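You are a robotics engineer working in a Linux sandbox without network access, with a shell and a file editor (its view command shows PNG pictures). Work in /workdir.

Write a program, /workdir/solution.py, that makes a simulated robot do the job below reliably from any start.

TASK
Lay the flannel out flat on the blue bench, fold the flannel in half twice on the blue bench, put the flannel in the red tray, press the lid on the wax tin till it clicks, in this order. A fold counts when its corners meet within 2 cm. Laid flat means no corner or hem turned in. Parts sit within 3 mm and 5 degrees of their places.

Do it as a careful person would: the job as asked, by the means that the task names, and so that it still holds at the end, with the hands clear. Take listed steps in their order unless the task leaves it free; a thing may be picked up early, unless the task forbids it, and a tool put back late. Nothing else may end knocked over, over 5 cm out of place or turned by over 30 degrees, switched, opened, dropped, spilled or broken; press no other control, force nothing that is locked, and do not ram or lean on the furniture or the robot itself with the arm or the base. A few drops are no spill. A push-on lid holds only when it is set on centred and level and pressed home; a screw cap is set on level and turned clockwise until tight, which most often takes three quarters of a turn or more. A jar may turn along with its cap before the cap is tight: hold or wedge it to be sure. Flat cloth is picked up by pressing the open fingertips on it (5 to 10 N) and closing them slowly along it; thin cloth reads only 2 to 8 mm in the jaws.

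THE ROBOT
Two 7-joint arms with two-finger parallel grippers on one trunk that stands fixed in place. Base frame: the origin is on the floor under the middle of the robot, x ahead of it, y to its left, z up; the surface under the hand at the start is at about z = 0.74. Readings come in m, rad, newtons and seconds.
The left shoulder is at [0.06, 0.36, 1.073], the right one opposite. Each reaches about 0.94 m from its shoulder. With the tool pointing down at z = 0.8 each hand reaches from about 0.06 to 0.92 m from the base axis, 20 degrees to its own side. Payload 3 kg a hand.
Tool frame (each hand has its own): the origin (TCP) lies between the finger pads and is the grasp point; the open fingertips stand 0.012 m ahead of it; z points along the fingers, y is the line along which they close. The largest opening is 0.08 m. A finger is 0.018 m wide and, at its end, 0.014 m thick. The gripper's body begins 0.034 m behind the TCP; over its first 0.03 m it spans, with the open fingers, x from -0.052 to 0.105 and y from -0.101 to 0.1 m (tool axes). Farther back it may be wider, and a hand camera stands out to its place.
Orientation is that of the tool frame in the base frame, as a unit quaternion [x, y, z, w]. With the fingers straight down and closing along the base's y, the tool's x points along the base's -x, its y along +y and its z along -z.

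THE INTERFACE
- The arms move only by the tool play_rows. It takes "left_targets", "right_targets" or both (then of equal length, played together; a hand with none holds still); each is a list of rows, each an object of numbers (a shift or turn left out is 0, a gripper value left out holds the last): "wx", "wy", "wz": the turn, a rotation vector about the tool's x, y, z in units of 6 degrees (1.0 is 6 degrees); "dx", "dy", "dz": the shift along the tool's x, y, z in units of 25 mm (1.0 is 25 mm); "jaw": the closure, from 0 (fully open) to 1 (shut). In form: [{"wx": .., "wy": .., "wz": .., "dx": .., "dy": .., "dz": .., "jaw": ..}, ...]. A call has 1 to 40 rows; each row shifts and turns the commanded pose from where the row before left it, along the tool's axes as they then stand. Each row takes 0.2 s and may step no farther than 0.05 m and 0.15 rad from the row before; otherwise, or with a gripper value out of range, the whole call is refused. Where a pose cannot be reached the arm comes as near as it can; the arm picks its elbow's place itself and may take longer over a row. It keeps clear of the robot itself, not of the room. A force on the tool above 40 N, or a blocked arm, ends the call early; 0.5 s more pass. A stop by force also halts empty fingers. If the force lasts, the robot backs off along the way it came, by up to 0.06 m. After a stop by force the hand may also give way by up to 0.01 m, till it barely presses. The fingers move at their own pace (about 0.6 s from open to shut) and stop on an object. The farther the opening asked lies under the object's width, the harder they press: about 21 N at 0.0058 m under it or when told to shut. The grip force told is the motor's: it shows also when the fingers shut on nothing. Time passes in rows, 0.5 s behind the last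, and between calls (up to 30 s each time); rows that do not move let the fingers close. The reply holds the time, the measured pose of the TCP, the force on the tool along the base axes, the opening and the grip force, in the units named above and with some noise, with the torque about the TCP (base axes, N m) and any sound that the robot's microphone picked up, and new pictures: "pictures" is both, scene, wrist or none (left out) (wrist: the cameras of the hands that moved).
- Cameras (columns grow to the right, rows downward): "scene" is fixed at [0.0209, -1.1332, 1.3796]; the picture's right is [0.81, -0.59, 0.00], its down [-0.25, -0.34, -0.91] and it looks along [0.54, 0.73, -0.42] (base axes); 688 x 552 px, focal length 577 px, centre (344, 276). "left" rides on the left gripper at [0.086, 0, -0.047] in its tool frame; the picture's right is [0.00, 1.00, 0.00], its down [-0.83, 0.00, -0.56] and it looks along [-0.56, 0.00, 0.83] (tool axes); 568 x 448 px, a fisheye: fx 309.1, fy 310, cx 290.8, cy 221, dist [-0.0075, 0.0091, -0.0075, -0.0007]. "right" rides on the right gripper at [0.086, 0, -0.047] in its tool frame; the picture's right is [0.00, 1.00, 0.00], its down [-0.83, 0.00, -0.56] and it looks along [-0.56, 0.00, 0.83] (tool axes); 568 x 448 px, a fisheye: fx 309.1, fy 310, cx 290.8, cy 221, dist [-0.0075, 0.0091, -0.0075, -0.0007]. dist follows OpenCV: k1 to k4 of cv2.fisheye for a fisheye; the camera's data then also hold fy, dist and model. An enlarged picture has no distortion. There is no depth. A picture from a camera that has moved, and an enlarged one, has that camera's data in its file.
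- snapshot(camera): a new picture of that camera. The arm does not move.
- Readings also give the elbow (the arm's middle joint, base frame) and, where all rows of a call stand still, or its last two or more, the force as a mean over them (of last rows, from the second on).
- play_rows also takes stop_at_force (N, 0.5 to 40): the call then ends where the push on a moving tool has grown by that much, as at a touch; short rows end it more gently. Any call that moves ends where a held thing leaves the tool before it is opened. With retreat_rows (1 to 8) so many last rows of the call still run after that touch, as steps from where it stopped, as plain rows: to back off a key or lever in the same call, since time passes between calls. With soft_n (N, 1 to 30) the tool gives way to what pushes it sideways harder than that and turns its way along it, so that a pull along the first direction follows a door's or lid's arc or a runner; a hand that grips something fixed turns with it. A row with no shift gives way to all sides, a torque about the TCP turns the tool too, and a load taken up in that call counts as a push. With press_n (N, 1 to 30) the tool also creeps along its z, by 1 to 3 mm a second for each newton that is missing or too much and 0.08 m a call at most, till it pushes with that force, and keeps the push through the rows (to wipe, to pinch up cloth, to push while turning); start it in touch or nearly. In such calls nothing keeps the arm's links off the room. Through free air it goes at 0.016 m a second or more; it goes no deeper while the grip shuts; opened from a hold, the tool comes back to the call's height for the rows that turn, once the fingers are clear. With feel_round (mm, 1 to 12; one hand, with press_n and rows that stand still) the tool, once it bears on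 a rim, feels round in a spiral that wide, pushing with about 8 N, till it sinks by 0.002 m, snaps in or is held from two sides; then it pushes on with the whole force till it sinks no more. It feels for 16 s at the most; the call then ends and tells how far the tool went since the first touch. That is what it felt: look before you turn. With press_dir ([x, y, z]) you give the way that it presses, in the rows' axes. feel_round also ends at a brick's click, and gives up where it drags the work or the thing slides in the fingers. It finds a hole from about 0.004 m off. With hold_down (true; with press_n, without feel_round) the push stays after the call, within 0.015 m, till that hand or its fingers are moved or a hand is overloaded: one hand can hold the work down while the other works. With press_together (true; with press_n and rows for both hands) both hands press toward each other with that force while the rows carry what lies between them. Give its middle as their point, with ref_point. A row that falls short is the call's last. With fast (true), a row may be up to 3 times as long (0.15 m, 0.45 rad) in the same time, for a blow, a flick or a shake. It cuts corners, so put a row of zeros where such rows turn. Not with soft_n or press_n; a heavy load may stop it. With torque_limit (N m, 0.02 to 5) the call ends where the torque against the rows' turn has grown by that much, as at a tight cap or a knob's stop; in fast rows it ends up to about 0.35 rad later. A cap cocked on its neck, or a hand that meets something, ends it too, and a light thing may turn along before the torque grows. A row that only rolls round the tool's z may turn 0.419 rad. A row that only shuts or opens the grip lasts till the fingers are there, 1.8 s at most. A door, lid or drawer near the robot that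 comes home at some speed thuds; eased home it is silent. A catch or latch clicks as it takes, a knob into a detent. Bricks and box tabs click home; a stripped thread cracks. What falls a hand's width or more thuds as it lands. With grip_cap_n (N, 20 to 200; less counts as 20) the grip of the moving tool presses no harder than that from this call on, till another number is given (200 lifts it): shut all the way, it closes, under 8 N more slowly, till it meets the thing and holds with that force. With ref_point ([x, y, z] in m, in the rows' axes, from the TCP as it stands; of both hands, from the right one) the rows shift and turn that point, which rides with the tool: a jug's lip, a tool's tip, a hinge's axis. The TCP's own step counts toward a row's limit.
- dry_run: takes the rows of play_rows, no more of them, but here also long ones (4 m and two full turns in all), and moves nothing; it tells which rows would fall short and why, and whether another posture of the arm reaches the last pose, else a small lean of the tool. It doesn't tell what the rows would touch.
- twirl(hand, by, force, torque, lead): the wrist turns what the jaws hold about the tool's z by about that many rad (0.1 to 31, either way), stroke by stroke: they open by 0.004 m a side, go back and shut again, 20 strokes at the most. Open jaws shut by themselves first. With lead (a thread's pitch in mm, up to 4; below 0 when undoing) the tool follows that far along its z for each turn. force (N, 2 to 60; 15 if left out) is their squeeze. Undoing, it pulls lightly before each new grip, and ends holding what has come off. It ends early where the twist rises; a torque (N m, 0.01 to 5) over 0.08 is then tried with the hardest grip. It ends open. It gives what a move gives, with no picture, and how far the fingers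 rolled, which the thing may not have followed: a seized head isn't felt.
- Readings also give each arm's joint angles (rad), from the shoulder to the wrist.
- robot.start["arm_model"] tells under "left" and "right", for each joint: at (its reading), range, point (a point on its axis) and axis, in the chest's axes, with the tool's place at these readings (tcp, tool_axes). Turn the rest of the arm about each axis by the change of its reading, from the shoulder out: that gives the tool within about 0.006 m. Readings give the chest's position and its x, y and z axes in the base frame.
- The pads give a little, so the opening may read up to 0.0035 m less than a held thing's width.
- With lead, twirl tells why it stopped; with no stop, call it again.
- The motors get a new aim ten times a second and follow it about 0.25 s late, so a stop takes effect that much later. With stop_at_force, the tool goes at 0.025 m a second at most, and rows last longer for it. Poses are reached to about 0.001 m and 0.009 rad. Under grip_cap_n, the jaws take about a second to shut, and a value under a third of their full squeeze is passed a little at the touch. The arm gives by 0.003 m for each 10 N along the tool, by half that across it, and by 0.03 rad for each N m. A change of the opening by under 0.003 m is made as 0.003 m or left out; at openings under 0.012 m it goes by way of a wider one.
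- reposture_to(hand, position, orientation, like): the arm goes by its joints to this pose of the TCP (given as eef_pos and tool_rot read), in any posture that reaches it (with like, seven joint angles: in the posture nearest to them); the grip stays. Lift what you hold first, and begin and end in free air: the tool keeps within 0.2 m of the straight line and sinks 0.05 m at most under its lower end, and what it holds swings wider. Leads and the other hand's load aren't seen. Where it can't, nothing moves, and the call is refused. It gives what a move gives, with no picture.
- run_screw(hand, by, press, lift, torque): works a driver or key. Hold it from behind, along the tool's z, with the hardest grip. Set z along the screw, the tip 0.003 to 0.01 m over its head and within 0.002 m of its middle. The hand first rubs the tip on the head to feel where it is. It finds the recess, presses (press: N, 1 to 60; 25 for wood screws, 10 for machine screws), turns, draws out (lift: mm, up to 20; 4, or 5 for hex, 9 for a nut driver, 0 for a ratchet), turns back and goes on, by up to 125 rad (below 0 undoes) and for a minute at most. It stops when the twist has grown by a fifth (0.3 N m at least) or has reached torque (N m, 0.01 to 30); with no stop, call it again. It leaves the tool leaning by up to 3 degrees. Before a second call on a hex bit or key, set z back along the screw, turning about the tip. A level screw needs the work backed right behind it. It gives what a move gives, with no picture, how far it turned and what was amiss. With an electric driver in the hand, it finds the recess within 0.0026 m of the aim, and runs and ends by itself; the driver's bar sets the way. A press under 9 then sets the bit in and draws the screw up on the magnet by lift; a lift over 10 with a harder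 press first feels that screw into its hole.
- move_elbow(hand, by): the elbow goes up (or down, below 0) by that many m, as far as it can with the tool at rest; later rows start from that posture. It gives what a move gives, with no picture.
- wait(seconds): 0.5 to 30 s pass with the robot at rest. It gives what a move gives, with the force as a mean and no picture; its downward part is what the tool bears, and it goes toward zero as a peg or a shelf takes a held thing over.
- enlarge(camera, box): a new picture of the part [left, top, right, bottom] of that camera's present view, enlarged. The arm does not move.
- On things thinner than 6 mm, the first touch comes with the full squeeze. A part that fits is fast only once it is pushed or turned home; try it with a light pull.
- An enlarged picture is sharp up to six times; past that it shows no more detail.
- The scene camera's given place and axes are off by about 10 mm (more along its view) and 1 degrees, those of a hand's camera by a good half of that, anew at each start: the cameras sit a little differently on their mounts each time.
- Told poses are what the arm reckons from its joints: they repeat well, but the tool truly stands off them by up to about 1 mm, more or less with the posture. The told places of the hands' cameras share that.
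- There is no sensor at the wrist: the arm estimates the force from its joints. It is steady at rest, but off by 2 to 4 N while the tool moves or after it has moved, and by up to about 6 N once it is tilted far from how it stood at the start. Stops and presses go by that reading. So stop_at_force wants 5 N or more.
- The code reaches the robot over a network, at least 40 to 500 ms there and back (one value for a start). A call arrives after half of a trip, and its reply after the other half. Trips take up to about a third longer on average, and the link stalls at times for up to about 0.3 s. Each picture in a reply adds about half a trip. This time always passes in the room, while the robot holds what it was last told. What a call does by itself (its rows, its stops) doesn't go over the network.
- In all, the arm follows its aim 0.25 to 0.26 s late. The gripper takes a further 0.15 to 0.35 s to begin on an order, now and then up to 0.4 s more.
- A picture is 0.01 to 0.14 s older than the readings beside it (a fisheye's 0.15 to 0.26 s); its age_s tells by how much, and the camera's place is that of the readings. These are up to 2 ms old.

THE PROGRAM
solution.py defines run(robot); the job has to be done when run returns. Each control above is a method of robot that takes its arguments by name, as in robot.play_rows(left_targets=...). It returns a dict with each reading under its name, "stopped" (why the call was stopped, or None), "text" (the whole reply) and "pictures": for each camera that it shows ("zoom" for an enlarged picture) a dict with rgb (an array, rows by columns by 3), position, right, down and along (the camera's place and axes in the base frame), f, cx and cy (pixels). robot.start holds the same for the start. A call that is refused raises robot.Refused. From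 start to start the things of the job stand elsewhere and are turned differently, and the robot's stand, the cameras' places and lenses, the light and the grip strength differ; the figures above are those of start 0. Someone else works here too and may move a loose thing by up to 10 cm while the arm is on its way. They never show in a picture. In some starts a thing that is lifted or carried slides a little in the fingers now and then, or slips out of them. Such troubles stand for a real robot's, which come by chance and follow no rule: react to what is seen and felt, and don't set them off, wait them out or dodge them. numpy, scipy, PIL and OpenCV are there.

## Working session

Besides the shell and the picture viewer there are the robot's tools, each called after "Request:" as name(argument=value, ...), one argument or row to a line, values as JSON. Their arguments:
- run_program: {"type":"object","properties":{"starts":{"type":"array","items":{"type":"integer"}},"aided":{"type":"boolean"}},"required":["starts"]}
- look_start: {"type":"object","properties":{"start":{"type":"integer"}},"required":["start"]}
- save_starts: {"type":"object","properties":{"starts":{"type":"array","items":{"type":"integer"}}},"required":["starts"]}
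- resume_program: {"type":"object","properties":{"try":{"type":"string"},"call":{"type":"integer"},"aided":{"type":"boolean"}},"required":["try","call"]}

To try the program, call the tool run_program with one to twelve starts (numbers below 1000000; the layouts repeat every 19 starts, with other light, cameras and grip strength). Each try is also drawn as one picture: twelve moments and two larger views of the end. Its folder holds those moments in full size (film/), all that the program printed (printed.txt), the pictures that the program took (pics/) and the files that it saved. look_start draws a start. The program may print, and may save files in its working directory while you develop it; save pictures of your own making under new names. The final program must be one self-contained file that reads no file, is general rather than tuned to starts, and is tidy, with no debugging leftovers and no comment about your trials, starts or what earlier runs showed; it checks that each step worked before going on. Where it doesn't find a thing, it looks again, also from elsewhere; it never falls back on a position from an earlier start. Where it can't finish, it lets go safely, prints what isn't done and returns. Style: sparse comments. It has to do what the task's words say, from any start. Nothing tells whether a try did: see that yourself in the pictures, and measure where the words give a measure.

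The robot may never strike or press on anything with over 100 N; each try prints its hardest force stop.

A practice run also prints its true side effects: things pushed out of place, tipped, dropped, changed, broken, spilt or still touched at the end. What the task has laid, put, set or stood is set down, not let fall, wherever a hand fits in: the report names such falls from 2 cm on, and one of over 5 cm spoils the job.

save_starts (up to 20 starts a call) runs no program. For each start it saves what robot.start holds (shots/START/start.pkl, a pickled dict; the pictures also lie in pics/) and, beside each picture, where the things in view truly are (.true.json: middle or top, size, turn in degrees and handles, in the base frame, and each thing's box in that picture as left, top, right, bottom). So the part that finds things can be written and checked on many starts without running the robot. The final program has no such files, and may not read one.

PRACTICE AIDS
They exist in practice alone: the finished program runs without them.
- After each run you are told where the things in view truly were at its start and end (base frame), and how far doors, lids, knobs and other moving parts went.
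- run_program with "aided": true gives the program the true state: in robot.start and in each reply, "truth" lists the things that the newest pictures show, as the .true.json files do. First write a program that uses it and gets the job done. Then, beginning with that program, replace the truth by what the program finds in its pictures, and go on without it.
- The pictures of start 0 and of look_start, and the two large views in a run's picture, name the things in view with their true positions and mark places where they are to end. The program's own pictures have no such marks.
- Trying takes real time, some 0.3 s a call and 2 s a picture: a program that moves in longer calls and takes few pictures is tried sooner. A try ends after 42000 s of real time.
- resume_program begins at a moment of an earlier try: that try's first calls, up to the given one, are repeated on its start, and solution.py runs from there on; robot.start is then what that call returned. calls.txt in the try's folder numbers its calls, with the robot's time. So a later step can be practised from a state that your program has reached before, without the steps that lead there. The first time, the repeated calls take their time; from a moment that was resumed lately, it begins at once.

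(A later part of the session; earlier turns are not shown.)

```bash
cd /workdir; cat src/b_vis.py src/c_find.py
```

```text
# ---------------------------------------------------------------- cameras

class View:
    """A hand camera's picture with its lens; mount corrects the told place (shift, turn) in the camera's axes."""

    def __init__(self, picture, hand, mount=None):
        self.rgb = np.ascontiguousarray(picture['rgb'])
        self.hand = hand
        self.k = np.array(picture['dist']) if picture.get('model') == 'fisheye' else None
        self.f = np.array([picture['f'], picture.get('fy', picture['f'])])
        self.c = np.array([picture['cx'], picture['cy']])
        self.above_fingers = self.c[1] + 0.29 * self.f[1]
        self.told_place = np.array(picture['position'], float)
        self.told_axes = Rotation.from_matrix(np.c_[picture['right'], picture['down'], picture['along']]).as_matrix()
        self.correct(np.zeros(6) if mount is None else mount)

    def correct(self, mount):
        self.place = self.told_place + self.told_axes @ mount[:3]
        self.axes = self.told_axes @ Rotation.from_rotvec(mount[3:6]).as_matrix()

    def bend(self, t):
        t2 = t * t
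        return t * (1 + t2 * (self.k[0] + t2 * (self.k[1] + t2 * (self.k[2] + t2 * self.k[3]))))

    def project(self, points):
        q = (np.asarray(points, float) - self.place) @ self.axes
        if self.k is None:
            scale = 1 / np.maximum(q[..., 2], 1e-6)
        else:
            r = np.hypot(q[..., 0], q[..., 1]) + 1e-12
            t = np.arctan2(r, q[..., 2])
            scale = np.where(t < 1.3, self.bend(t), 9.0) / r
        return q[..., :2] * scale[..., None] * self.f + self.c

    def rays(self, pixels):
        n = (np.asarray(pixels, float) - self.c) / self.f
        r = norm(n) + 1e-12
        t = np.arctan(r) if self.k is None else r.copy()
        for _ in range(0 if self.k is None else 4):
            t += r - self.bend(t)
        return np.concatenate([n * (np.sin(t) / r)[..., None], np.cos(t)[..., None]], -1) @ self.axes.T

    def hit(self, pixels, z):
        d = self.rays(pixels)
        return self.place + d * ((z - self.place[2]) / np.minimum(d[..., 2], -1e-3))[..., None]


class Grid:
    """A level raster over the bench; rows run along x, columns along y."""

    def __init__(self, low, high, step):
        self.low, self.step = np.array(low, float), step
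        self.shape = tuple(np.ceil((np.array(high) - self.low) / step).astype(int))
        self.xy = self.low + np.stack(np.mgrid[:self.shape[0], :self.shape[1]], -1) * step

    def at(self, cells):
        return self.low + np.asarray(cells, float)[..., ::-1] * self.step

    def cell(self, xy):
        return ((np.asarray(xy, float)[..., :2] - self.low) / self.step)[..., ::-1]

    def read(self, image, xy):
        c = np.rint(self.cell(xy)).astype(int)
        return image[np.clip(c[..., 1], 0, self.shape[0] - 1), np.clip(c[..., 0], 0, self.shape[1] - 1)]

    def warp(self, view, z, *images, lowest=None):
        """The images as seen from above on the level z, and where they cover the raster."""
        uv = view.project(np.dstack([self.xy, np.full(self.shape, z)])).astype(np.float32)
        h, w = view.rgb.shape[:2]
        seen = (uv[..., 0] > 1) & (uv[..., 0] < w - 2) & (uv[..., 1] > 1) & (uv[..., 1] < (lowest or h - 2))
        return (*(cv2.remap(image, uv[..., 0], uv[..., 1], cv2.INTER_LINEAR) for image in images), seen)


def tones(view, blur):
    """Yellowness and redness, both nearly independent of the brightness."""
    r, g, b = cv2.split(cv2.GaussianBlur(view.rgb.astype(np.float32), (0, 0), blur) + 6)
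    return ((r + g) / 2 - b) / ((r + g) / 2 + b), (r - g) / (r + g)


def disc(radius):
    return cv2.getStructuringElement(cv2.MORPH_ELLIPSE, (2 * int(radius) + 1,) * 2)


def grow(mask, radius):
    return cv2.dilate(mask.astype(np.uint8), disc(radius)) > 0


def shrink(mask, radius):
    return cv2.erode(mask.astype(np.uint8), disc(radius)) > 0


def largest(mask):
    n, labels, stats, _ = cv2.connectedComponentsWithStats(mask.astype(np.uint8), connectivity=4)
    return labels == 1 + np.argmax(stats[1:, 4]) if n > 1 else np.zeros(mask.shape, bool)


def local_mean(image, mask, sigma):
    w = mask.astype(np.float32)
    return cv2.GaussianBlur(image * w, (0, 0), sigma) / (cv2.GaussianBlur(w, (0, 0), sigma) + 1e-6)


def grain(view, grid, z):
    """The bench's fine mottling as seen from above, and where it is to be seen."""
    yellow, red = tones(view, 1.5)
    blue = ((yellow < -0.045) & (red < 0.02) & (view.rgb.max(2) > 45)).astype(np.float32)
    light, blue, seen = grid.warp(view, z, np.log(view.rgb.astype(np.float32).sum(2) + 10), blue)
    ok = shrink((blue > 0.99) & seen, 4).astype(np.float32)
    return np.clip((local_mean(light, ok, 1.0) - local_mean(light, ok, 5)) * ok, -0.03, 0.03), ok


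def match_grain(views, grid, z, reach):
    """Rows of (view, other view, likeness, pixel, other pixel) for patches of the bench that two views share."""
    maps = [grain(v, grid, z) for v in views]
    half, found = 20, []
    edge = half + reach
    cover = [cv2.blur(ok, (2 * half + 1,) * 2) for _, ok in maps]
    spots = [(i, j) for i in range(edge, grid.shape[0] - edge, 26) for j in range(edge, grid.shape[1] - edge, 26)]
    for a, b in ((a, b) for a in range(len(views)) for b in range(a)):
        for i, j in spots:
            if min(cover[a][i, j], cover[b][i, j]) < 0.85:
                continue
            score = cv2.matchTemplate(maps[b][0][i - edge:i + edge + 1, j - edge:j + edge + 1],
                                      maps[a][0][i - half:i + half + 1, j - half:j + half + 1], cv2.TM_CCOEFF_NORMED)
            _, best, _, (u, v) = cv2.minMaxLoc(score)
            if best < 0.3 or not (0 < u < 2 * reach and 0 < v < 2 * reach):
                continue
            du, dv = ((p - m) / (2 * (2 * best - p - m) + 1e-9) for m, p in
                      ((score[v, u - 1], score[v, u + 1]), (score[v - 1, u], score[v + 1, u])))
            here, there = grid.at([[j, i], [j + u + du - reach, i + v + dv - reach]])
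            found.append((a, b, best, *views[a].project([*here, z]), *views[b].project([*there, z])))
    return np.array(found).reshape(-1, 7)


def calibrate(views):
    """The mounts of both hand cameras and the level at which they see the bench, from the bench's grain."""
    grid = Grid([0.2, -0.8], [1.05, 0.6], 0.002)
    spread = np.array(([0.005] * 3 + [0.01] * 3) * 2 + [0.0005])
    x = np.zeros(13)

    def mounts(x):
        return dict(zip(HANDS, (x * spread)[:12].reshape(2, 6)))

    def apply(x):
        for v in views:
            v.correct(mounts(x)[v.hand])
        return BENCH + x[12] * spread[12]

    def gaps(x):
        level = apply(x)
        out = np.zeros((len(pairs), 2))
        for n, v in enumerate(views):
            for side, sign in ((0, 1), (1, -1)):
                pick = pairs[:, side] == n
                out[pick] += sign * v.hit(pairs[pick, 3 + 2 * side:5 + 2 * side], level)[:, :2]
        return out * pairs[:, 2:3]

    for reach, scale in ((20, 0.003), (8, 0.001), (3, 0.0006)):
        pairs = match_grain(views, grid, apply(x), reach)
        if len(pairs) < 30:
            break
        x = least_squares(lambda x: np.r_[gaps(x).ravel() / scale, 0.6 * x], x, loss='cauchy').x
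    log('CAL', len(pairs), (norm(gaps(x)) < 0.001).sum(), repr(x * spread))  # DBG
    return mounts(x), apply(x)


# ---------------------------------------------------------------- finding things

def around(image, radius, n=16):
    """The image's values on a circle round each cell."""
    size = image.shape[::-1]
    return np.array([cv2.warpAffine(image, np.float32([[1, 0, -u], [0, 1, -v]]), size, borderMode=cv2.BORDER_REPLICATE)
                     for u, v in radius * heading(np.arange(n) * 360 / n)])


def best_cell(score, grid, seen, radius):
    score = np.where(shrink(seen, radius / grid.step), cv2.GaussianBlur(score, (0, 0), 0.8), -1)
    _, best, _, cell = cv2.minMaxLoc(score)
    return grid.at(cell), best


def spot_lid(view, grid, z):
    """The place of the lid's pale ring on the level z, and how well it shows."""
    light, seen = grid.warp(view, z, np.log(view.rgb[..., 0].astype(np.float32) + 20))
    inner, ring, outer = (around(light, (LID_RING + d) / grid.step) for d in (-0.006, 0, 0.0055))
    return best_cell(np.sort(ring - np.maximum(inner, outer), 0)[3:9].mean(0), grid, seen, 0.02)


def spot_tin(view, grid, z):
    """The place of the amber wax on the level z, and how well it shows."""
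    yellow, seen = grid.warp(view, z, tones(view, 0.6)[0])
    yellow = np.clip(yellow, -0.05, 0.25)
    inner, outer = (around(yellow, (TIN_RADIUS + d) / grid.step) for d in (-0.007, 0.006))
    step = np.minimum(inner, np.minimum(inner.min(0), yellow) + 0.05) - outer
    return best_cell(np.sort(step, 0)[3:9].mean(0), grid, seen, 0.025)


def tray_mask(view):
    yellow, red = tones(view, 0.7)
    rgb = view.rgb.astype(int)
    return ((red > 0.12) & (rgb[..., 1] - rgb[..., 2] < 0.3 * (rgb[..., 0] - rgb[..., 1])) & (rgb[..., 0] > 40)).astype(np.float32)


def near_edge(views, z):
    """The x of the bench's edge on the robot's side, and how well it shows."""
    grid = Grid([0.15, -0.6], [0.55, 0.3], 0.002)
    steps = []
    for view in views:
        light, seen = grid.warp(view, z, np.log(view.rgb.astype(np.float32) + 15))
        step = np.zeros(grid.shape)
        step[2:-2] = np.abs(light[4:] - light[:-4]).mean(2)
        steps.append(np.ma.array(step, mask=~shrink(seen, 3)))
    steps = np.ma.concatenate(steps, 1)
    profile = np.where(steps.count(1) > 100, np.ma.median(steps, 1).filled(0), 0)
    strong = np.flatnonzero((profile > 0.5 * profile.max()) & (profile == maximum_filter1d(profile, 9)))
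    return grid.low[0] + strong[-1] * grid.step, profile.max()


def cloth_share(view):
    """For each pixel, how far it is flannel: 0.5 on the outline."""
    yellow, red = tones(view, 0.6)
    sure = largest((yellow > 0.33) & (red < 0.2))
    n, labels = cv2.connectedComponents(shrink((yellow > 0.14) & (red < 0.2), 1).astype(np.uint8), connectivity=4)
    core = (np.bincount(labels[sure], minlength=n) > 30)[labels] & (labels > 0)
    if core.sum() < 50:
        return np.zeros(yellow.shape, np.float32)
    _, g, b = cv2.split(cv2.GaussianBlur(view.rgb.astype(np.float32), (0, 0), 0.6))
    inner, near = shrink(core, 1), grow(core, 4)
    high, low = (local_mean(g - b, mask, 4) for mask in (inner, ~near))
    return np.maximum(np.clip((g - b - low) / np.maximum(high - low, 15), 0, 1) * near, inner).astype(np.float32)


def outline(mask, grid):
    """The mask's outer border as points 1 mm apart, anticlockwise seen from above."""
    found = cv2.findContours(mask.astype(np.uint8), cv2.RETR_EXTERNAL, cv2.CHAIN_APPROX_NONE)[0]
    p = gaussian_filter1d(grid.at(max(found, key=len)[:, 0]), 1.0, axis=0, mode='wrap')
    if cross(p, np.roll(p, -1, 0)).sum() < 0:
        p = p[::-1]
    p = np.vstack([p, p[:1]])
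    s = np.r_[0, np.cumsum(norm(np.diff(p, axis=0)))]
    t = np.arange(0, s[-1], 0.001)
    return np.c_[np.interp(t, s, p[:, 0]), np.interp(t, s, p[:, 1])]


class Tip:
    """A convex point of an outline; arms run back and ahead from it."""

    def __init__(self, line, index):
        n = len(line)
        back, ahead = (fit_line(line[(index + way * np.arange(3, 20)) % n]) for way in (-1, 1))
        self.index = index
        self.arms = {-1: back[1], 1: ahead[1]}
        self.angle = np.degrees(np.arccos(np.clip(back[1] @ ahead[1], -1, 1)))
        self.point = meet(back, ahead) if 40 < self.angle < 140 else line[index]
        self.blunt = norm(line[(index + np.arange(-4, 5)) % n] - self.point).min()
        self.wavy = max(back[2], ahead[2])
        self.square = 78 < self.angle < 106 and self.blunt < 0.003 and self.wavy < 0.00045


class Cloth:
    """The flannel's footprint: what all the views that cover a spot show as flannel."""

    def __init__(self, views, z):
        shares = [cloth_share(v) for v in views]
        spots = np.vstack([v.hit(np.argwhere(s > 0.5)[::23, ::-1], z)[:, :2] for v, s in zip(views, shares)])
        spots = spots[norm(spots - [0.6, -0.1]) < 0.8]
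        self.area, self.whole = 0.0, False
        self.views = views  # DBG
        if len(spots) < 20:
            return
        self.grid = Grid(spots.min(0) - 0.03, spots.max(0) + 0.03, 0.001)
        share, covered = np.ones(self.grid.shape, np.float32), np.zeros(self.grid.shape, bool)
        for view, s in zip(views, shares):
            s, seen = self.grid.warp(view, z, s, lowest=view.above_fingers)
            share = np.where(seen, np.minimum(share, s), share)
            covered |= seen
        self.mask = largest((share > 0.5) & covered)
        self.area = self.mask.sum() * 1e-6
        if self.area < 0.003:
            return
        self.whole = not (grow(self.mask, 2) & ~covered).any()
        self.middle = self.grid.xy[self.mask].mean(0)
        self.depth = cv2.distanceTransform(self.mask.astype(np.uint8), cv2.DIST_L2, 3) * 0.001
        self.line = line = outline(self.mask, self.grid)
        a, b = line - np.roll(line, 9, 0), np.roll(line, -9, 0) - line
        self.along = unit(a + b)
        self.bend = gaussian_filter1d(np.arctan2(cross(a, b), (a * b).sum(1)), 1.0, mode='wrap')
        peaks = (self.bend > 0.6) & (self.bend == maximum_filter1d(self.bend, 13, mode='wrap'))
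        self.tips = [Tip(line, i) for i in np.flatnonzero(peaks)]

    def still_there(self, views, z):
        """Whether newer views still show flannel all over the footprint."""
        for view in views:
            yellow, seen = self.grid.warp(view, z, tones(view, 1.0)[0], lowest=view.above_fingers)
            bare = (self.depth > 0.008) & seen & (yellow < 0)
            log('BARE', bare.sum())  # DBG
            if bare.sum() > 150:
                return False
        return True

    def hem(self, tip, way):
        """How many mm the outline runs on from a tip without a sharp turn."""
        ahead = (tip.index + way * np.arange(14, 380)) % len(self.line)
        heads = self.along[ahead] * way
        so_far = unit(self.line[ahead] - tip.point)
        off = (heads * so_far).sum(1) < np.cos(np.radians(32))
        off[:-8] &= off[8:]
        return 14 + (int(np.argmax(off)) if off.any() else len(off))
```

```bash
cd /workdir; cat src/d_plan.py src/e_job.py; cat dev/m1.py dev/build.sh dev/lg.sh
```

```text
# ---------------------------------------------------------------- planning

class Bench:
    """What is known of the bench: its near edge and where the tray, the tin and the lid stand."""

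    grid = Grid([0.2, -0.78], [1.02, 0.52], 0.002)

    def __init__(self, level):
        self.level = level
        self.edge = self.tray = self.tin = self.lid = None

    def update(self, views):
        """Takes in new views; returns whether they bear out the tray's place."""
        small = Grid([self.edge, -0.75], [0.92, 0.15], 0.002)
        for name, spot, height, least in (('lid', spot_lid, LID_HEIGHT, 0.06), ('tin', spot_tin, TIN_HEIGHT, 0.2)):
            place, score = max((spot(v, small, self.level + height) for v in views), key=lambda found: found[1])
            if score > least:
                setattr(self, name, place)
        reds = []
        for view in views:
            red, seen = self.grid.warp(view, self.level + TRAY_RIM, tray_mask(view), lowest=view.above_fingers)
            red = largest((red > 0.5) & seen & (self.grid.xy[..., 0] > self.edge))
            reds.append(red)
            if red.sum() > 3000 and not (grow(red, 2) & ~seen).any():
                middle, size, angle = cv2.minAreaRect(np.argwhere(red)[:, ::-1].astype(np.float32))
                if max(abs(np.array(size) * self.grid.step - TRAY_SIZE)) < 0.02:
                    self.tray = (self.grid.at(middle), wrap(-angle, 90))
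        if self.tray is None:
            return False
        to_tray = self.to_tray(self.grid.xy)
        self.room = np.minimum.reduce([to_tray] + [norm(self.grid.xy - p) - LID_RADIUS for p in (self.tin, self.lid) if p is not None])
        return (reds[0] & (to_tray > 0.02)).sum() < 150

    def to_tray(self, xy):
        middle, turn = self.tray
        d = np.abs((xy - middle) @ heading(np.array([turn, turn + 90])).T) - TRAY_SIZE / 2
        return norm(np.maximum(d, 0)) + np.minimum(d.max(-1), 0)

    def room_at(self, xy):
        return self.grid.read(self.room, xy)

    def fingers_fit(self, p):
        tips = p[:2] + np.linspace(-1, 1, 5)[:, None] * (PINCH / 2 + 0.008) * heading(p[3] + 90)
        return self.room_at(tips).min() > 0.013 and tips[:, 0].min() > self.edge + 0.012

    def site(self, span, length, width, run_up, turns, ways, revisit=True):
        """The best (pair, way) at which to let go of a piece that is dragged along way * heading(turn)."""
        middles = Grid([self.edge, -0.42], [0.84, 0.12], 0.006).xy.reshape(-1, 2)
        piece = [(u, v) for u in np.linspace(0.012 - length, 0.012, 10) for v in np.linspace(-width / 2, width / 2, 10)]
        piece = np.array(piece + [(0, s * (span / 2 + 0.02)) for s in (1, -1)])
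        trail = np.array([(-length - u, v) for u in (run_up / 2, run_up) for v in np.linspace(-width / 2, width / 2, 10)])
        best = (-np.inf,)
        for turn in turns:
            for way in ways:
                axes = np.array([way * heading(turn), heading(turn + 90)])
                spare, gap = [], []
                for back in (0, length - 0.024) if revisit else (0, length + run_up):
                    left, right = (middles - back * axes[0] + s * span / 2 * axes[1] for s in (1, -1))
                    spare.append(np.minimum(spare_reach('left', left, TOUCH), spare_reach('right', right, TOUCH)))
                    gap.append(arm_gap(left, right))
                ok = (spare[0] > 0.002) & (np.minimum(*gap) > min(0.145, span - 0.004))
                if not ok.any():
                    continue
                spots = middles[ok, None] + piece @ axes
                room = np.minimum(self.room_at(spots), spots[..., 0] - self.edge - 0.008)
                swept = self.room_at(middles[ok, None] + trail @ axes).min(1)
                score = (ease(room.min(1), 0.012) + np.minimum(room, 0).sum(1) / 0.05 + 0.4 * ease(swept, 0.012)
                         + 0.4 * ease(spare[0][ok], 0.015) + 0.3 * ease(spare[1][ok], 0.015)
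                         + 0.2 * ease(np.minimum(*gap)[ok] - 0.13, 0.02) - 0.002 * abs(turn - turns[0]))
                k = np.argmax(score)
                if score[k] > best[0]:
                    best = (score[k], middles[ok][k], turn, way, room[k].min(), swept[k], spare[0][ok][k], spare[1][ok][k])
        if len(best) == 1:
            raise GiveUp('no room within reach on the bench')
        log('SITE', *best)  # DBG
        return best[1:4]


def ease(margin, scale):
    """Rises with a margin and levels off at 0 once there is plenty of it."""
    x = margin / scale
    return np.where(x > 0, -np.exp(-np.abs(x)), x - 1)


def fitting(bench, a, b, yaw_choices):
    """The pair that pinches at a and b, if the arms can."""
    for left, right in sorted(((a, b), (b, a)), key=lambda ends: ends[1][1]):
        if min(spare_reach('left', left, TOUCH), spare_reach('right', right, TOUCH)) < 0.002:
            continue
        for yaws in yaw_choices:
            pair = Pair.of(np.r_[left, 0, 0], np.r_[right, 0, 0]).but(yaws=yaws)
            if pair.clear() and all(map(bench.fingers_fit, pair.at(0).values())):
                return pair
    return None


ALONG = ((0, 0), (-180, 0), (0, 180), (-180, 180))
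ACROSS = ((-90, 90),)
FROM_HEM, FROM_SIDE = 0.011, 0.028


def hem_holds(cloth):
    """Pinches on a hem that runs from a clean corner, as (merit, spot, other spot, whether it is the whole hem)."""
    n = len(cloth.line)
    for tip in (t for t in cloth.tips if t.square):
        for way in (-1, 1):
            run = cloth.hem(tip, way)
            corner = tip.point + tip.arms[way] * FROM_SIDE + tip.arms[-way] * FROM_HEM
            for end in cloth.tips:
                length = (end.index - tip.index) * way % n
                if end.square and length < run + 15 and abs(length / 1000 - CLOTH) < 0.03:
                    merit = 1.0 - 200 * (tip.wavy + end.wavy) + min(run, 330) / 1000
                    yield merit, corner, end.point + end.arms[-way] * FROM_SIDE + end.arms[way] * FROM_HEM, True
            for length in range(min(run, 330) - 25, 160, -15):
                k = (tip.index + way * length) % n
                inward = heading(bearing(cloth.along[k]) + 90)
                yield length / 1000 + min(cloth.hem(tip, -way), 100) / 2000, corner, cloth.line[k] + inward * FROM_HEM, False


def rim_holds(cloth):
    """Pinches far apart on the rim, best at corners."""
    n = len(cloth.line)
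    spots = []
    for k, bonus in [(k, 0) for k in range(0, n, 25)] + [(t.index, 0.03 if t.square else 0.01) for t in cloth.tips]:
        near = norm(cloth.grid.xy - cloth.line[k]) < 0.04
        inside = cloth.grid.xy[near & (cloth.depth > 0.013)]
        if len(inside):
            spots.append((inside[np.argmin(norm(inside - cloth.line[k]))], bonus))
    for i, (a, bonus) in enumerate(spots):
        for b, other in spots[:i]:
            if 0.15 < norm(a - b) < 0.42:
                yield min(norm(a - b), 0.36) + bonus + other, a, b, False


def flat_corners(cloth):
    """The four corners, if the flannel lies as a whole square."""
    tips = [t for t in cloth.tips if 70 < t.angle < 115]
    if len(tips) < 4 or not cloth.whole:
        return None
    tips = sorted(sorted(tips, key=lambda t: -norm(t.point - cloth.middle))[:4], key=lambda t: t.index)
    corners = np.array([t.point for t in tips])
    ends = np.roll(corners, -1, 0)
    sides = norm(ends - corners)
    stray = np.min([to_segment(cloth.line, a, b) for a, b in zip(corners, ends)], 0).max()
    log('FLAT?', corners.round(4).tolist(), sides, stray, cloth.area / CLOTH ** 2, [round(t.angle) for t in tips], [round(t.blunt, 4) for t in tips])  # DBG
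    if abs(sides - CLOTH).max() < 0.02 and stray < 0.012 and cloth.area > 0.94 * CLOTH ** 2 and max(t.blunt for t in tips) < 0.005:
        return corners
    return None


# ---------------------------------------------------------------- the job

LOOK = 1.08
HOVER = 0.84


class Job:
    def __init__(self, robot):
        self.arms = Arms(robot)
        self.mounts = dict.fromkeys(HANDS)
        self.bench = None
        self.spot = np.array([0.55, -0.11])

    # Looking

    def views(self, reply):
        return [View(reply['pictures'][h], h, self.mounts[h]) for h in HANDS if h in reply['pictures']]

    def travel(self, pair, z, **options):
        """Takes the empty hands to a pair, by way of a wider span where they would meet."""
        now, height = self.arms.pair(), self.arms.height()
        path, safe = [], max(height, HOVER)
        if height < HOVER - 0.01:
            path.append(now.at(safe))
        direct = now.sweep(pair, safe, z)
        if min(body_gap(*poses.values()) for poses in direct) > 0.02:
            path += direct
        else:
            first, second = (p.but(span=max(p.span, 0.27)) for p in (now, pair))
            path += now.sweep(first, safe, safe) + first.sweep(second, safe, z) + second.sweep(pair, z, z)
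        return self.arms.move(*path, **options)

    def look(self, pair, z=LOOK):
        return self.views(self.travel(pair, z, rest=1, opening=PINCH, pictures='wrist'))

    def begin(self):
        views = self.views(self.arms.state)
        views += self.look(Pair([0.40, -0.1], 0, 0.56, [0, 0]), 1.12)
        views += self.look(Pair(self.spot, 0, 0.3, [-90, 90]))
        self.mounts, level = calibrate(views)
        self.bench = Bench(level)
        self.bench.edge = near_edge(views[2:], level)[0] + 0.008
        self.bench.update(views)
        self.find_things()
        log('BENCH', level, self.bench.edge, self.bench.tray, self.bench.tin, self.bench.lid)  # DBG
        pickle.dump((self.mounts, level, self.bench.edge, self.bench.tray, self.bench.tin, self.bench.lid), open('cal.pkl', 'wb'))  # DBG
        return Cloth(views[-2:], level + 0.002)

    def find_things(self):
        bench = self.bench
        for x, y in ((0.40, -0.1), (0.55, -0.15), (0.32, -0.05), (0.5, -0.25)):
            if all(thing is not None for thing in (bench.tray, bench.tin, bench.lid)):
                return
            bench.update(self.look(Pair([x, y], 0, 0.6, [0, 0]), 1.14))
        if bench.tray is None:
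            raise GiveUp('the tray is not to be seen')

    def survey(self):
        """The flannel as it lies, seen whole from above."""
        for shift in ((0, 0), (0, 0), (0, 0.15), (0, -0.3), (-0.12, 0.15), (0.2, 0)):
            self.spot = np.clip(self.spot + shift, [0.4, -0.3], [0.62, 0.25])
            views = self.look(Pair(self.spot, 0, 0.3, [-90, 90]))
            if not self.bench.update(views):
                self.bench.tray = None
                self.find_things()
            cloth = Cloth(views, self.bench.level + 0.002)
            if cloth.area > 0.003:
                self.spot = cloth.middle
                if cloth.whole:
                    return cloth
        raise GiveUp('the flannel is not to be seen whole')

    # Handling cloth

    def pinch(self, pair, cloth):
        """Presses both hands' open fingertips on the cloth and closes them along it."""
        arms = self.arms
        views = self.views(self.travel(pair, HOVER, opening=PINCH, rest=1, pictures='wrist'))
        if not cloth.still_there(views, self.bench.level + 0.002):
            raise Mishap('the flannel has moved')
        arms.move(pair.at(TOUCH + 0.02), pair.at(TOUCH + 0.012), pair.at(TOUCH + 0.005))
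        gather = (PINCH - 0.004) * abs(np.cos(np.radians(pair.yaws))).mean()
        self.work_jaws(pair, [PINCH, PINCH, 0.028, 0.02, 0.013, 0], -gather * np.array([0, 0, 0.25, 0.5, 0.75, 1]), 7)
        held = pair.but(span=pair.span - gather)
        arms.jaws(HANDS, 0)
        self.carry(held.at(TOUCH + 0.02))
        return held

    def work_jaws(self, pair, openings, widening, force):
        """Changes the opening and the span together, with the fingertips pressed down."""
        rows = {}
        for h, yaw in zip(HANDS, pair.yaws):
            outward = np.diff(np.r_[0, widening]) / 2 / 0.025 * SIDE[h] * np.cos(np.radians(yaw))
            # A row that does not move would wait for the fingers.
            rows[h] = [dict(jaw=closure(w), dy=float(d), dx=0.004 * (-1) ** k) for k, (w, d) in enumerate(zip(openings, outward))]
        self.arms.play(rows, press_n=force)

    def holding(self):
        return [h for h in HANDS if 0.0007 < self.arms.width(h) < 0.02]

    def carry(self, *path, **options):
        reply = self.arms.move(*path, **options)
        if len(self.holding()) < 2:
            raise Mishap('a hand has lost the flannel')
        if reply['stopped'] and 'stop_at_force' not in options:
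            raise Mishap(reply['stopped'])
        return reply

    def tighten(self, pair, z):
        """Widens the span till the cloth is taut; returns the pair at which it just is."""
        self.carry(pair.but(span=0.47).at(z), step=0.005, stop_at_force=6)
        left, right = (self.arms.force(h)[:2] @ heading(pair.turn + 90) for h in HANDS)
        pull = max(right - left, 0) / 2
        log('TAUT', self.arms.pair().span, pull, 'was', pair.span)  # DBG
        return pair.but(span=self.arms.pair().span - 0.003 - min(pull / 700, 0.02))

    def lay(self, pair, way, profile, step=0.03):
        """Drags the hanging cloth down to the pair's place; the profile lists (distance to go, height)."""
        back = -way * heading(pair.turn)
        path = [pair.but(middle=pair.middle + back * d).at(TOUCH + z) for d, z in profile]
        self.carry(*path, step=step)

    def let_go(self, pair, smooth):
        if smooth:
            widening = (PINCH - 0.004) * abs(np.cos(np.radians(pair.yaws))).mean() * np.r_[0, 0, 0, 0, 0.2, 0.45, 0.7, 0.9, 1, 1]
            self.work_jaws(pair, [0, 0, 0.014, 0.022, 0.03] + [PINCH] * 5, widening, 4)
        else:
            self.arms.jaws(HANDS, PINCH + 0.01)

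    def recover(self):
        """Sets down what a hand still holds."""
        arms = self.arms
        held = self.holding()
        if held and arms.height() > TOUCH + 0.05:
            middle, _, _ = self.bench.site(0.28, CLOTH, CLOTH, 0.05, [0], [1])
            self.spot = middle - [CLOTH / 2, 0]
            now = arms.pair()
            shift = sum(SIDE[h] for h in held) * now.span / 2
            top = now.but(middle=middle - [0.3, shift], turn=0)
            high = TOUCH + 0.42
            path = [now.at(high)] + now.sweep(top, high, high)
            arms.move(*path, top.but(middle=middle - [0.18, shift]).at(high - 0.1), top.but(middle=middle - [0.04, shift]).at(TOUCH + 0.015))
        elif held:
            arms.move(arms.pair().at(TOUCH + 0.008))
        arms.jaws(HANDS, PINCH + 0.01)

    # Spreading

    def choose_hold(self, cloth):
        for holds in (hem_holds, rim_holds)[int(cloth.area < 0.4 * CLOTH ** 2):]:
            for merit, a, b, whole in sorted(holds(cloth), key=lambda hold: -hold[0]):
                pair = fitting(self.bench, a, b, ALONG + ACROSS if holds is hem_holds else ACROSS + ALONG)
                if pair:
                    log('HOLD', holds.__name__, merit, a, b, whole, vars(pair))  # DBG
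                    return pair, holds is hem_holds, whole
        raise GiveUp('the flannel is out of reach')

    def spread_once(self, cloth):
        pair, on_hem, whole = self.choose_hold(cloth)
        self.draw(cloth, pair)  # DBG
        way = -int(np.sign((cloth.middle - pair.middle) @ heading(pair.turn))) if on_hem else 1
        pair = self.pinch(pair, cloth)
        turns = [0, 4, -4, 8, -8, 13, -13, 19, -19]
        middle, turn, _ = self.bench.site(0.26, CLOTH, CLOTH, 0.06, turns, [way])
        high = TOUCH + 0.37
        lifted = pair.but(middle=(pair.middle + cloth.middle) / 2)
        level = pair.but(middle=middle - way * heading(turn) * 0.2, turn=turn)
        self.carry(lifted.at(TOUCH + 0.22), *lifted.sweep(level, TOUCH + 0.3, high))
        pair = self.tighten(level, high)
        middle, turn, _ = self.bench.site(pair.span, CLOTH, CLOTH, 0.06, turns, [way])
        pair = pair.but(middle=middle, turn=turn)
        self.carry(pair.but(middle=middle - way * heading(turn) * 0.40).at(TOUCH + 0.335), rest=1, pictures='both')
        self.lay(pair, way, [(0.30, 0.285), (0.16, 0.145), (0.02, 0.012), (0, 0.005)])
        self.let_go(pair, on_hem)
        self.spot = middle - way * heading(turn) * 0.15

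    def spread(self, cloth):
        for _ in range(4):
            corners = flat_corners(cloth)
            if corners is not None:
                self.draw(cloth)  # DBG
                return cloth, corners
            try:
                self.spread_once(cloth)
            except Mishap as mishap:
                log('MISHAP', mishap)  # DBG
                self.recover()
            cloth = self.survey()
        self.draw(cloth)  # DBG
        flat_corners(cloth)  # DBG
        raise GiveUp('the flannel does not come flat')

    def draw(self, cloth, pair=None):  # DBG
        self.drawn = getattr(self, 'drawn', 0) + 1  # DBG
        g = Grid([0.25, -0.48], [0.9, 0.25], 0.0013)  # DBG
        v = cloth.views[0]  # DBG
        im = g.warp(v, self.bench.level + 0.002, v.rgb)[0][..., ::-1].copy()  # DBG
        at = lambda p: tuple(int(round(a)) for a in g.cell(p))  # DBG
        [cv2.circle(im, at(p), 0, (0, 0, 0)) for p in cloth.line[::4]]  # DBG
        [cv2.putText(im, '%d' % t.angle, at(t.point), 0, 0.45, (0, 255, 0) if t.square else (255, 255, 255)) for t in cloth.tips]  # DBG
        [cv2.line(im, at(p[:2] - heading(p[3] + 90) * 0.018), at(p[:2] + heading(p[3] + 90) * 0.018), (0, 0, 255) if h == 'right' else (255, 0, 0), 2) for h, p in (pair.at(0).items() if pair else [])]  # DBG
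        [cv2.drawMarker(im, at(np.array(p)), (255, 0, 255), cv2.MARKER_CROSS, 7) for p in self.arms.truth.get('flannel', {}).get('own_corners', [])]  # DBG
        cv2.imwrite('d%02d_%03d.png' % (self.drawn, self.arms.count), im)  # DBG
        log('STATE', self.drawn, 'call', self.arms.count, 'area %.2f' % (cloth.area / CLOTH ** 2), [(round(t.angle), round(t.blunt * 1e3, 1), round(t.wavy * 1e3, 2), t.square and (cloth.hem(t, -1), cloth.hem(t, 1))) for t in cloth.tips])  # DBG


def run(robot):
    job = Job(robot)
    try:
        cloth = job.begin()
        if not cloth.whole:
            cloth = job.survey()
        job.spread(cloth)
    except GiveUp as e:
        print('gave up', e)
#!/bin/bash
cd /workdir; cat src/[a-e]_*.py dev/$1.py > solution.py; python3 -m py_compile solution.py && wc -l solution.py
#!/bin/bash
sed -E 's/play_rows |real=[^ ]+ |stop=None //g; s/ +/ /g' "$@" | cut -c1-${W:-230}
```

```bash
cd /workdir; ls runs runs/*007* | head -60; cat dev/dm.py dev/show.py dev/tl.py dev/p2.py; python3 dev/dm.py 007 350
```

```text
runs:
002_start0
003_start1
003_start2
003_start3
003_start4
003_start5
003_start6
003_start7
003_start8
004_start1
004_start3
004_start5
004_start6
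004_start7
004_start8
005_start3
006_start3
007_start0
007_start1
007_start2
007_start3
007_start4
007_start6
008_start3
009_start3

runs/007_start0:
cal.pkl
calls.txt
d01_002.png
d02_013.png
d03_021.png
d04_029.png
d05_040.png
film
film.png
log.txt
pics
printed.txt
solution.py

runs/007_start1:
cal.pkl
calls.txt
d01_002.png
d02_009.png
d03_017.png
d04_025.png
d05_032.png
film
film.png
log.txt
pics
printed.txt
solution.py

runs/007_start2:
cal.pkl
calls.txt
import sys,glob,cv2,os
sys.path.insert(0,'/workdir'); from mont import mont
r=sys.argv[1]; w=int(sys.argv[2]) if len(sys.argv)>2 else 300
rows=[sorted(glob.glob(d+'/d[0-9]*.png')) for d in sorted(glob.glob(f'/workdir/runs/{r}*'))]
n=int(sys.argv[3]) if len(sys.argv)>3 else max(map(len,rows))
import numpy as np
ims=[];lab=[]
for row in rows:
    for k in range(-(-len(row)//n)*n):
        if k<len(row): ims.append(row[k]); lab.append(row[k].split('/')[-2][9:]+' '+os.path.basename(row[k])[:-4])
        else: ims.append(np.zeros((10,100,3),np.uint8)); lab.append('')
cv2.imwrite('/workdir/tmp/m.png',mont(ims,n,w,lab))
import sys,glob,cv2,os
sys.path.insert(0,'/workdir'); from mont import mont
r=sys.argv[1]; first=int(sys.argv[2]); cols=int(sys.argv[3]); w=int(sys.argv[4])
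last=int(sys.argv[5]) if len(sys.argv)>5 else 9999
f=[x for x in sorted(glob.glob(f'/workdir/runs/{r}*/pics/*.png')) if first<=int(os.path.basename(x)[:3])<=last]
cv2.imwrite('/workdir/tmp/m.png',mont(f,cols,w,[os.path.basename(x)[:-4] for x in f]))
import os,sys,json,glob
os.chdir('/workdir/tmp')
for f in sorted(glob.glob('/workdir/src/[a-e]_*.py')): exec(compile(open(f).read(),f,'exec'))
sys.path.insert(0,'..'); from mont import mont
L=pickle.load(open('layouts.pkl','rb'))
def load(png,mo,hand=None):
    d=json.load(open(png[:-4]+'.json')); d['rgb']=cv2.imread(png)[...,::-1]
    hand=hand or ('left' if 'left' in png else 'right')
    return View(d,hand,mo[hand] if mo else None)


def run(robot):
    a = Arms(robot)
    w = 0.05
    a.move({'left': pose([0.66, 0.0], 0.9, -90), 'right': pose([0.66, -0.29], 0.9, 90)}, opening=w)
    P = {'left': pose([0.66, 0.005], 0, -90), 'right': pose([0.66, -0.29], 0, 90)}
    up = lambda z: {h: np.r_[p[:2], z, p[3:]] for h, p in P.items()}
    both = lambda rows, **kw: a.play({h: [dict(r) for r in rows] for h in HANDS}, **kw)
    wig = lambda ws, d=0.02: [dict(jaw=closure(v), dx=d * (-1) ** k) for k, v in enumerate(ws)]
    for v in range(4):
        log('VARIANT', v)
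        a.move(up(TOUCH + 0.012), up(TOUCH + 0.002))
        both([dict(dx=0.0)] * 2, press_n=7)
        if v == 0: both([dict(jaw=1)])
        if v == 1: both(wig([0.04, 0.03, 0.02, 0.013]) + [dict(jaw=1)])
        if v == 2: both(wig([0.04, 0.03, 0.02, 0.013]) + [dict(jaw=1)], grip_cap_n=30)
        if v == 3: both([dict(jaw=1)], grip_cap_n=30)
        a.move(up(0.78), pictures='wrist')
        a.move(up(TOUCH + 0.012), up(TOUCH + 0.002))
        both([dict(dx=0.0)] * 2, press_n=5)
        both([dict(jaw=closure(w))] if v % 2 == 0 else wig([0.015, 0.025, 0.035]) + [dict(jaw=closure(w))])
        a.move(up(0.78), pictures='wrist')
```

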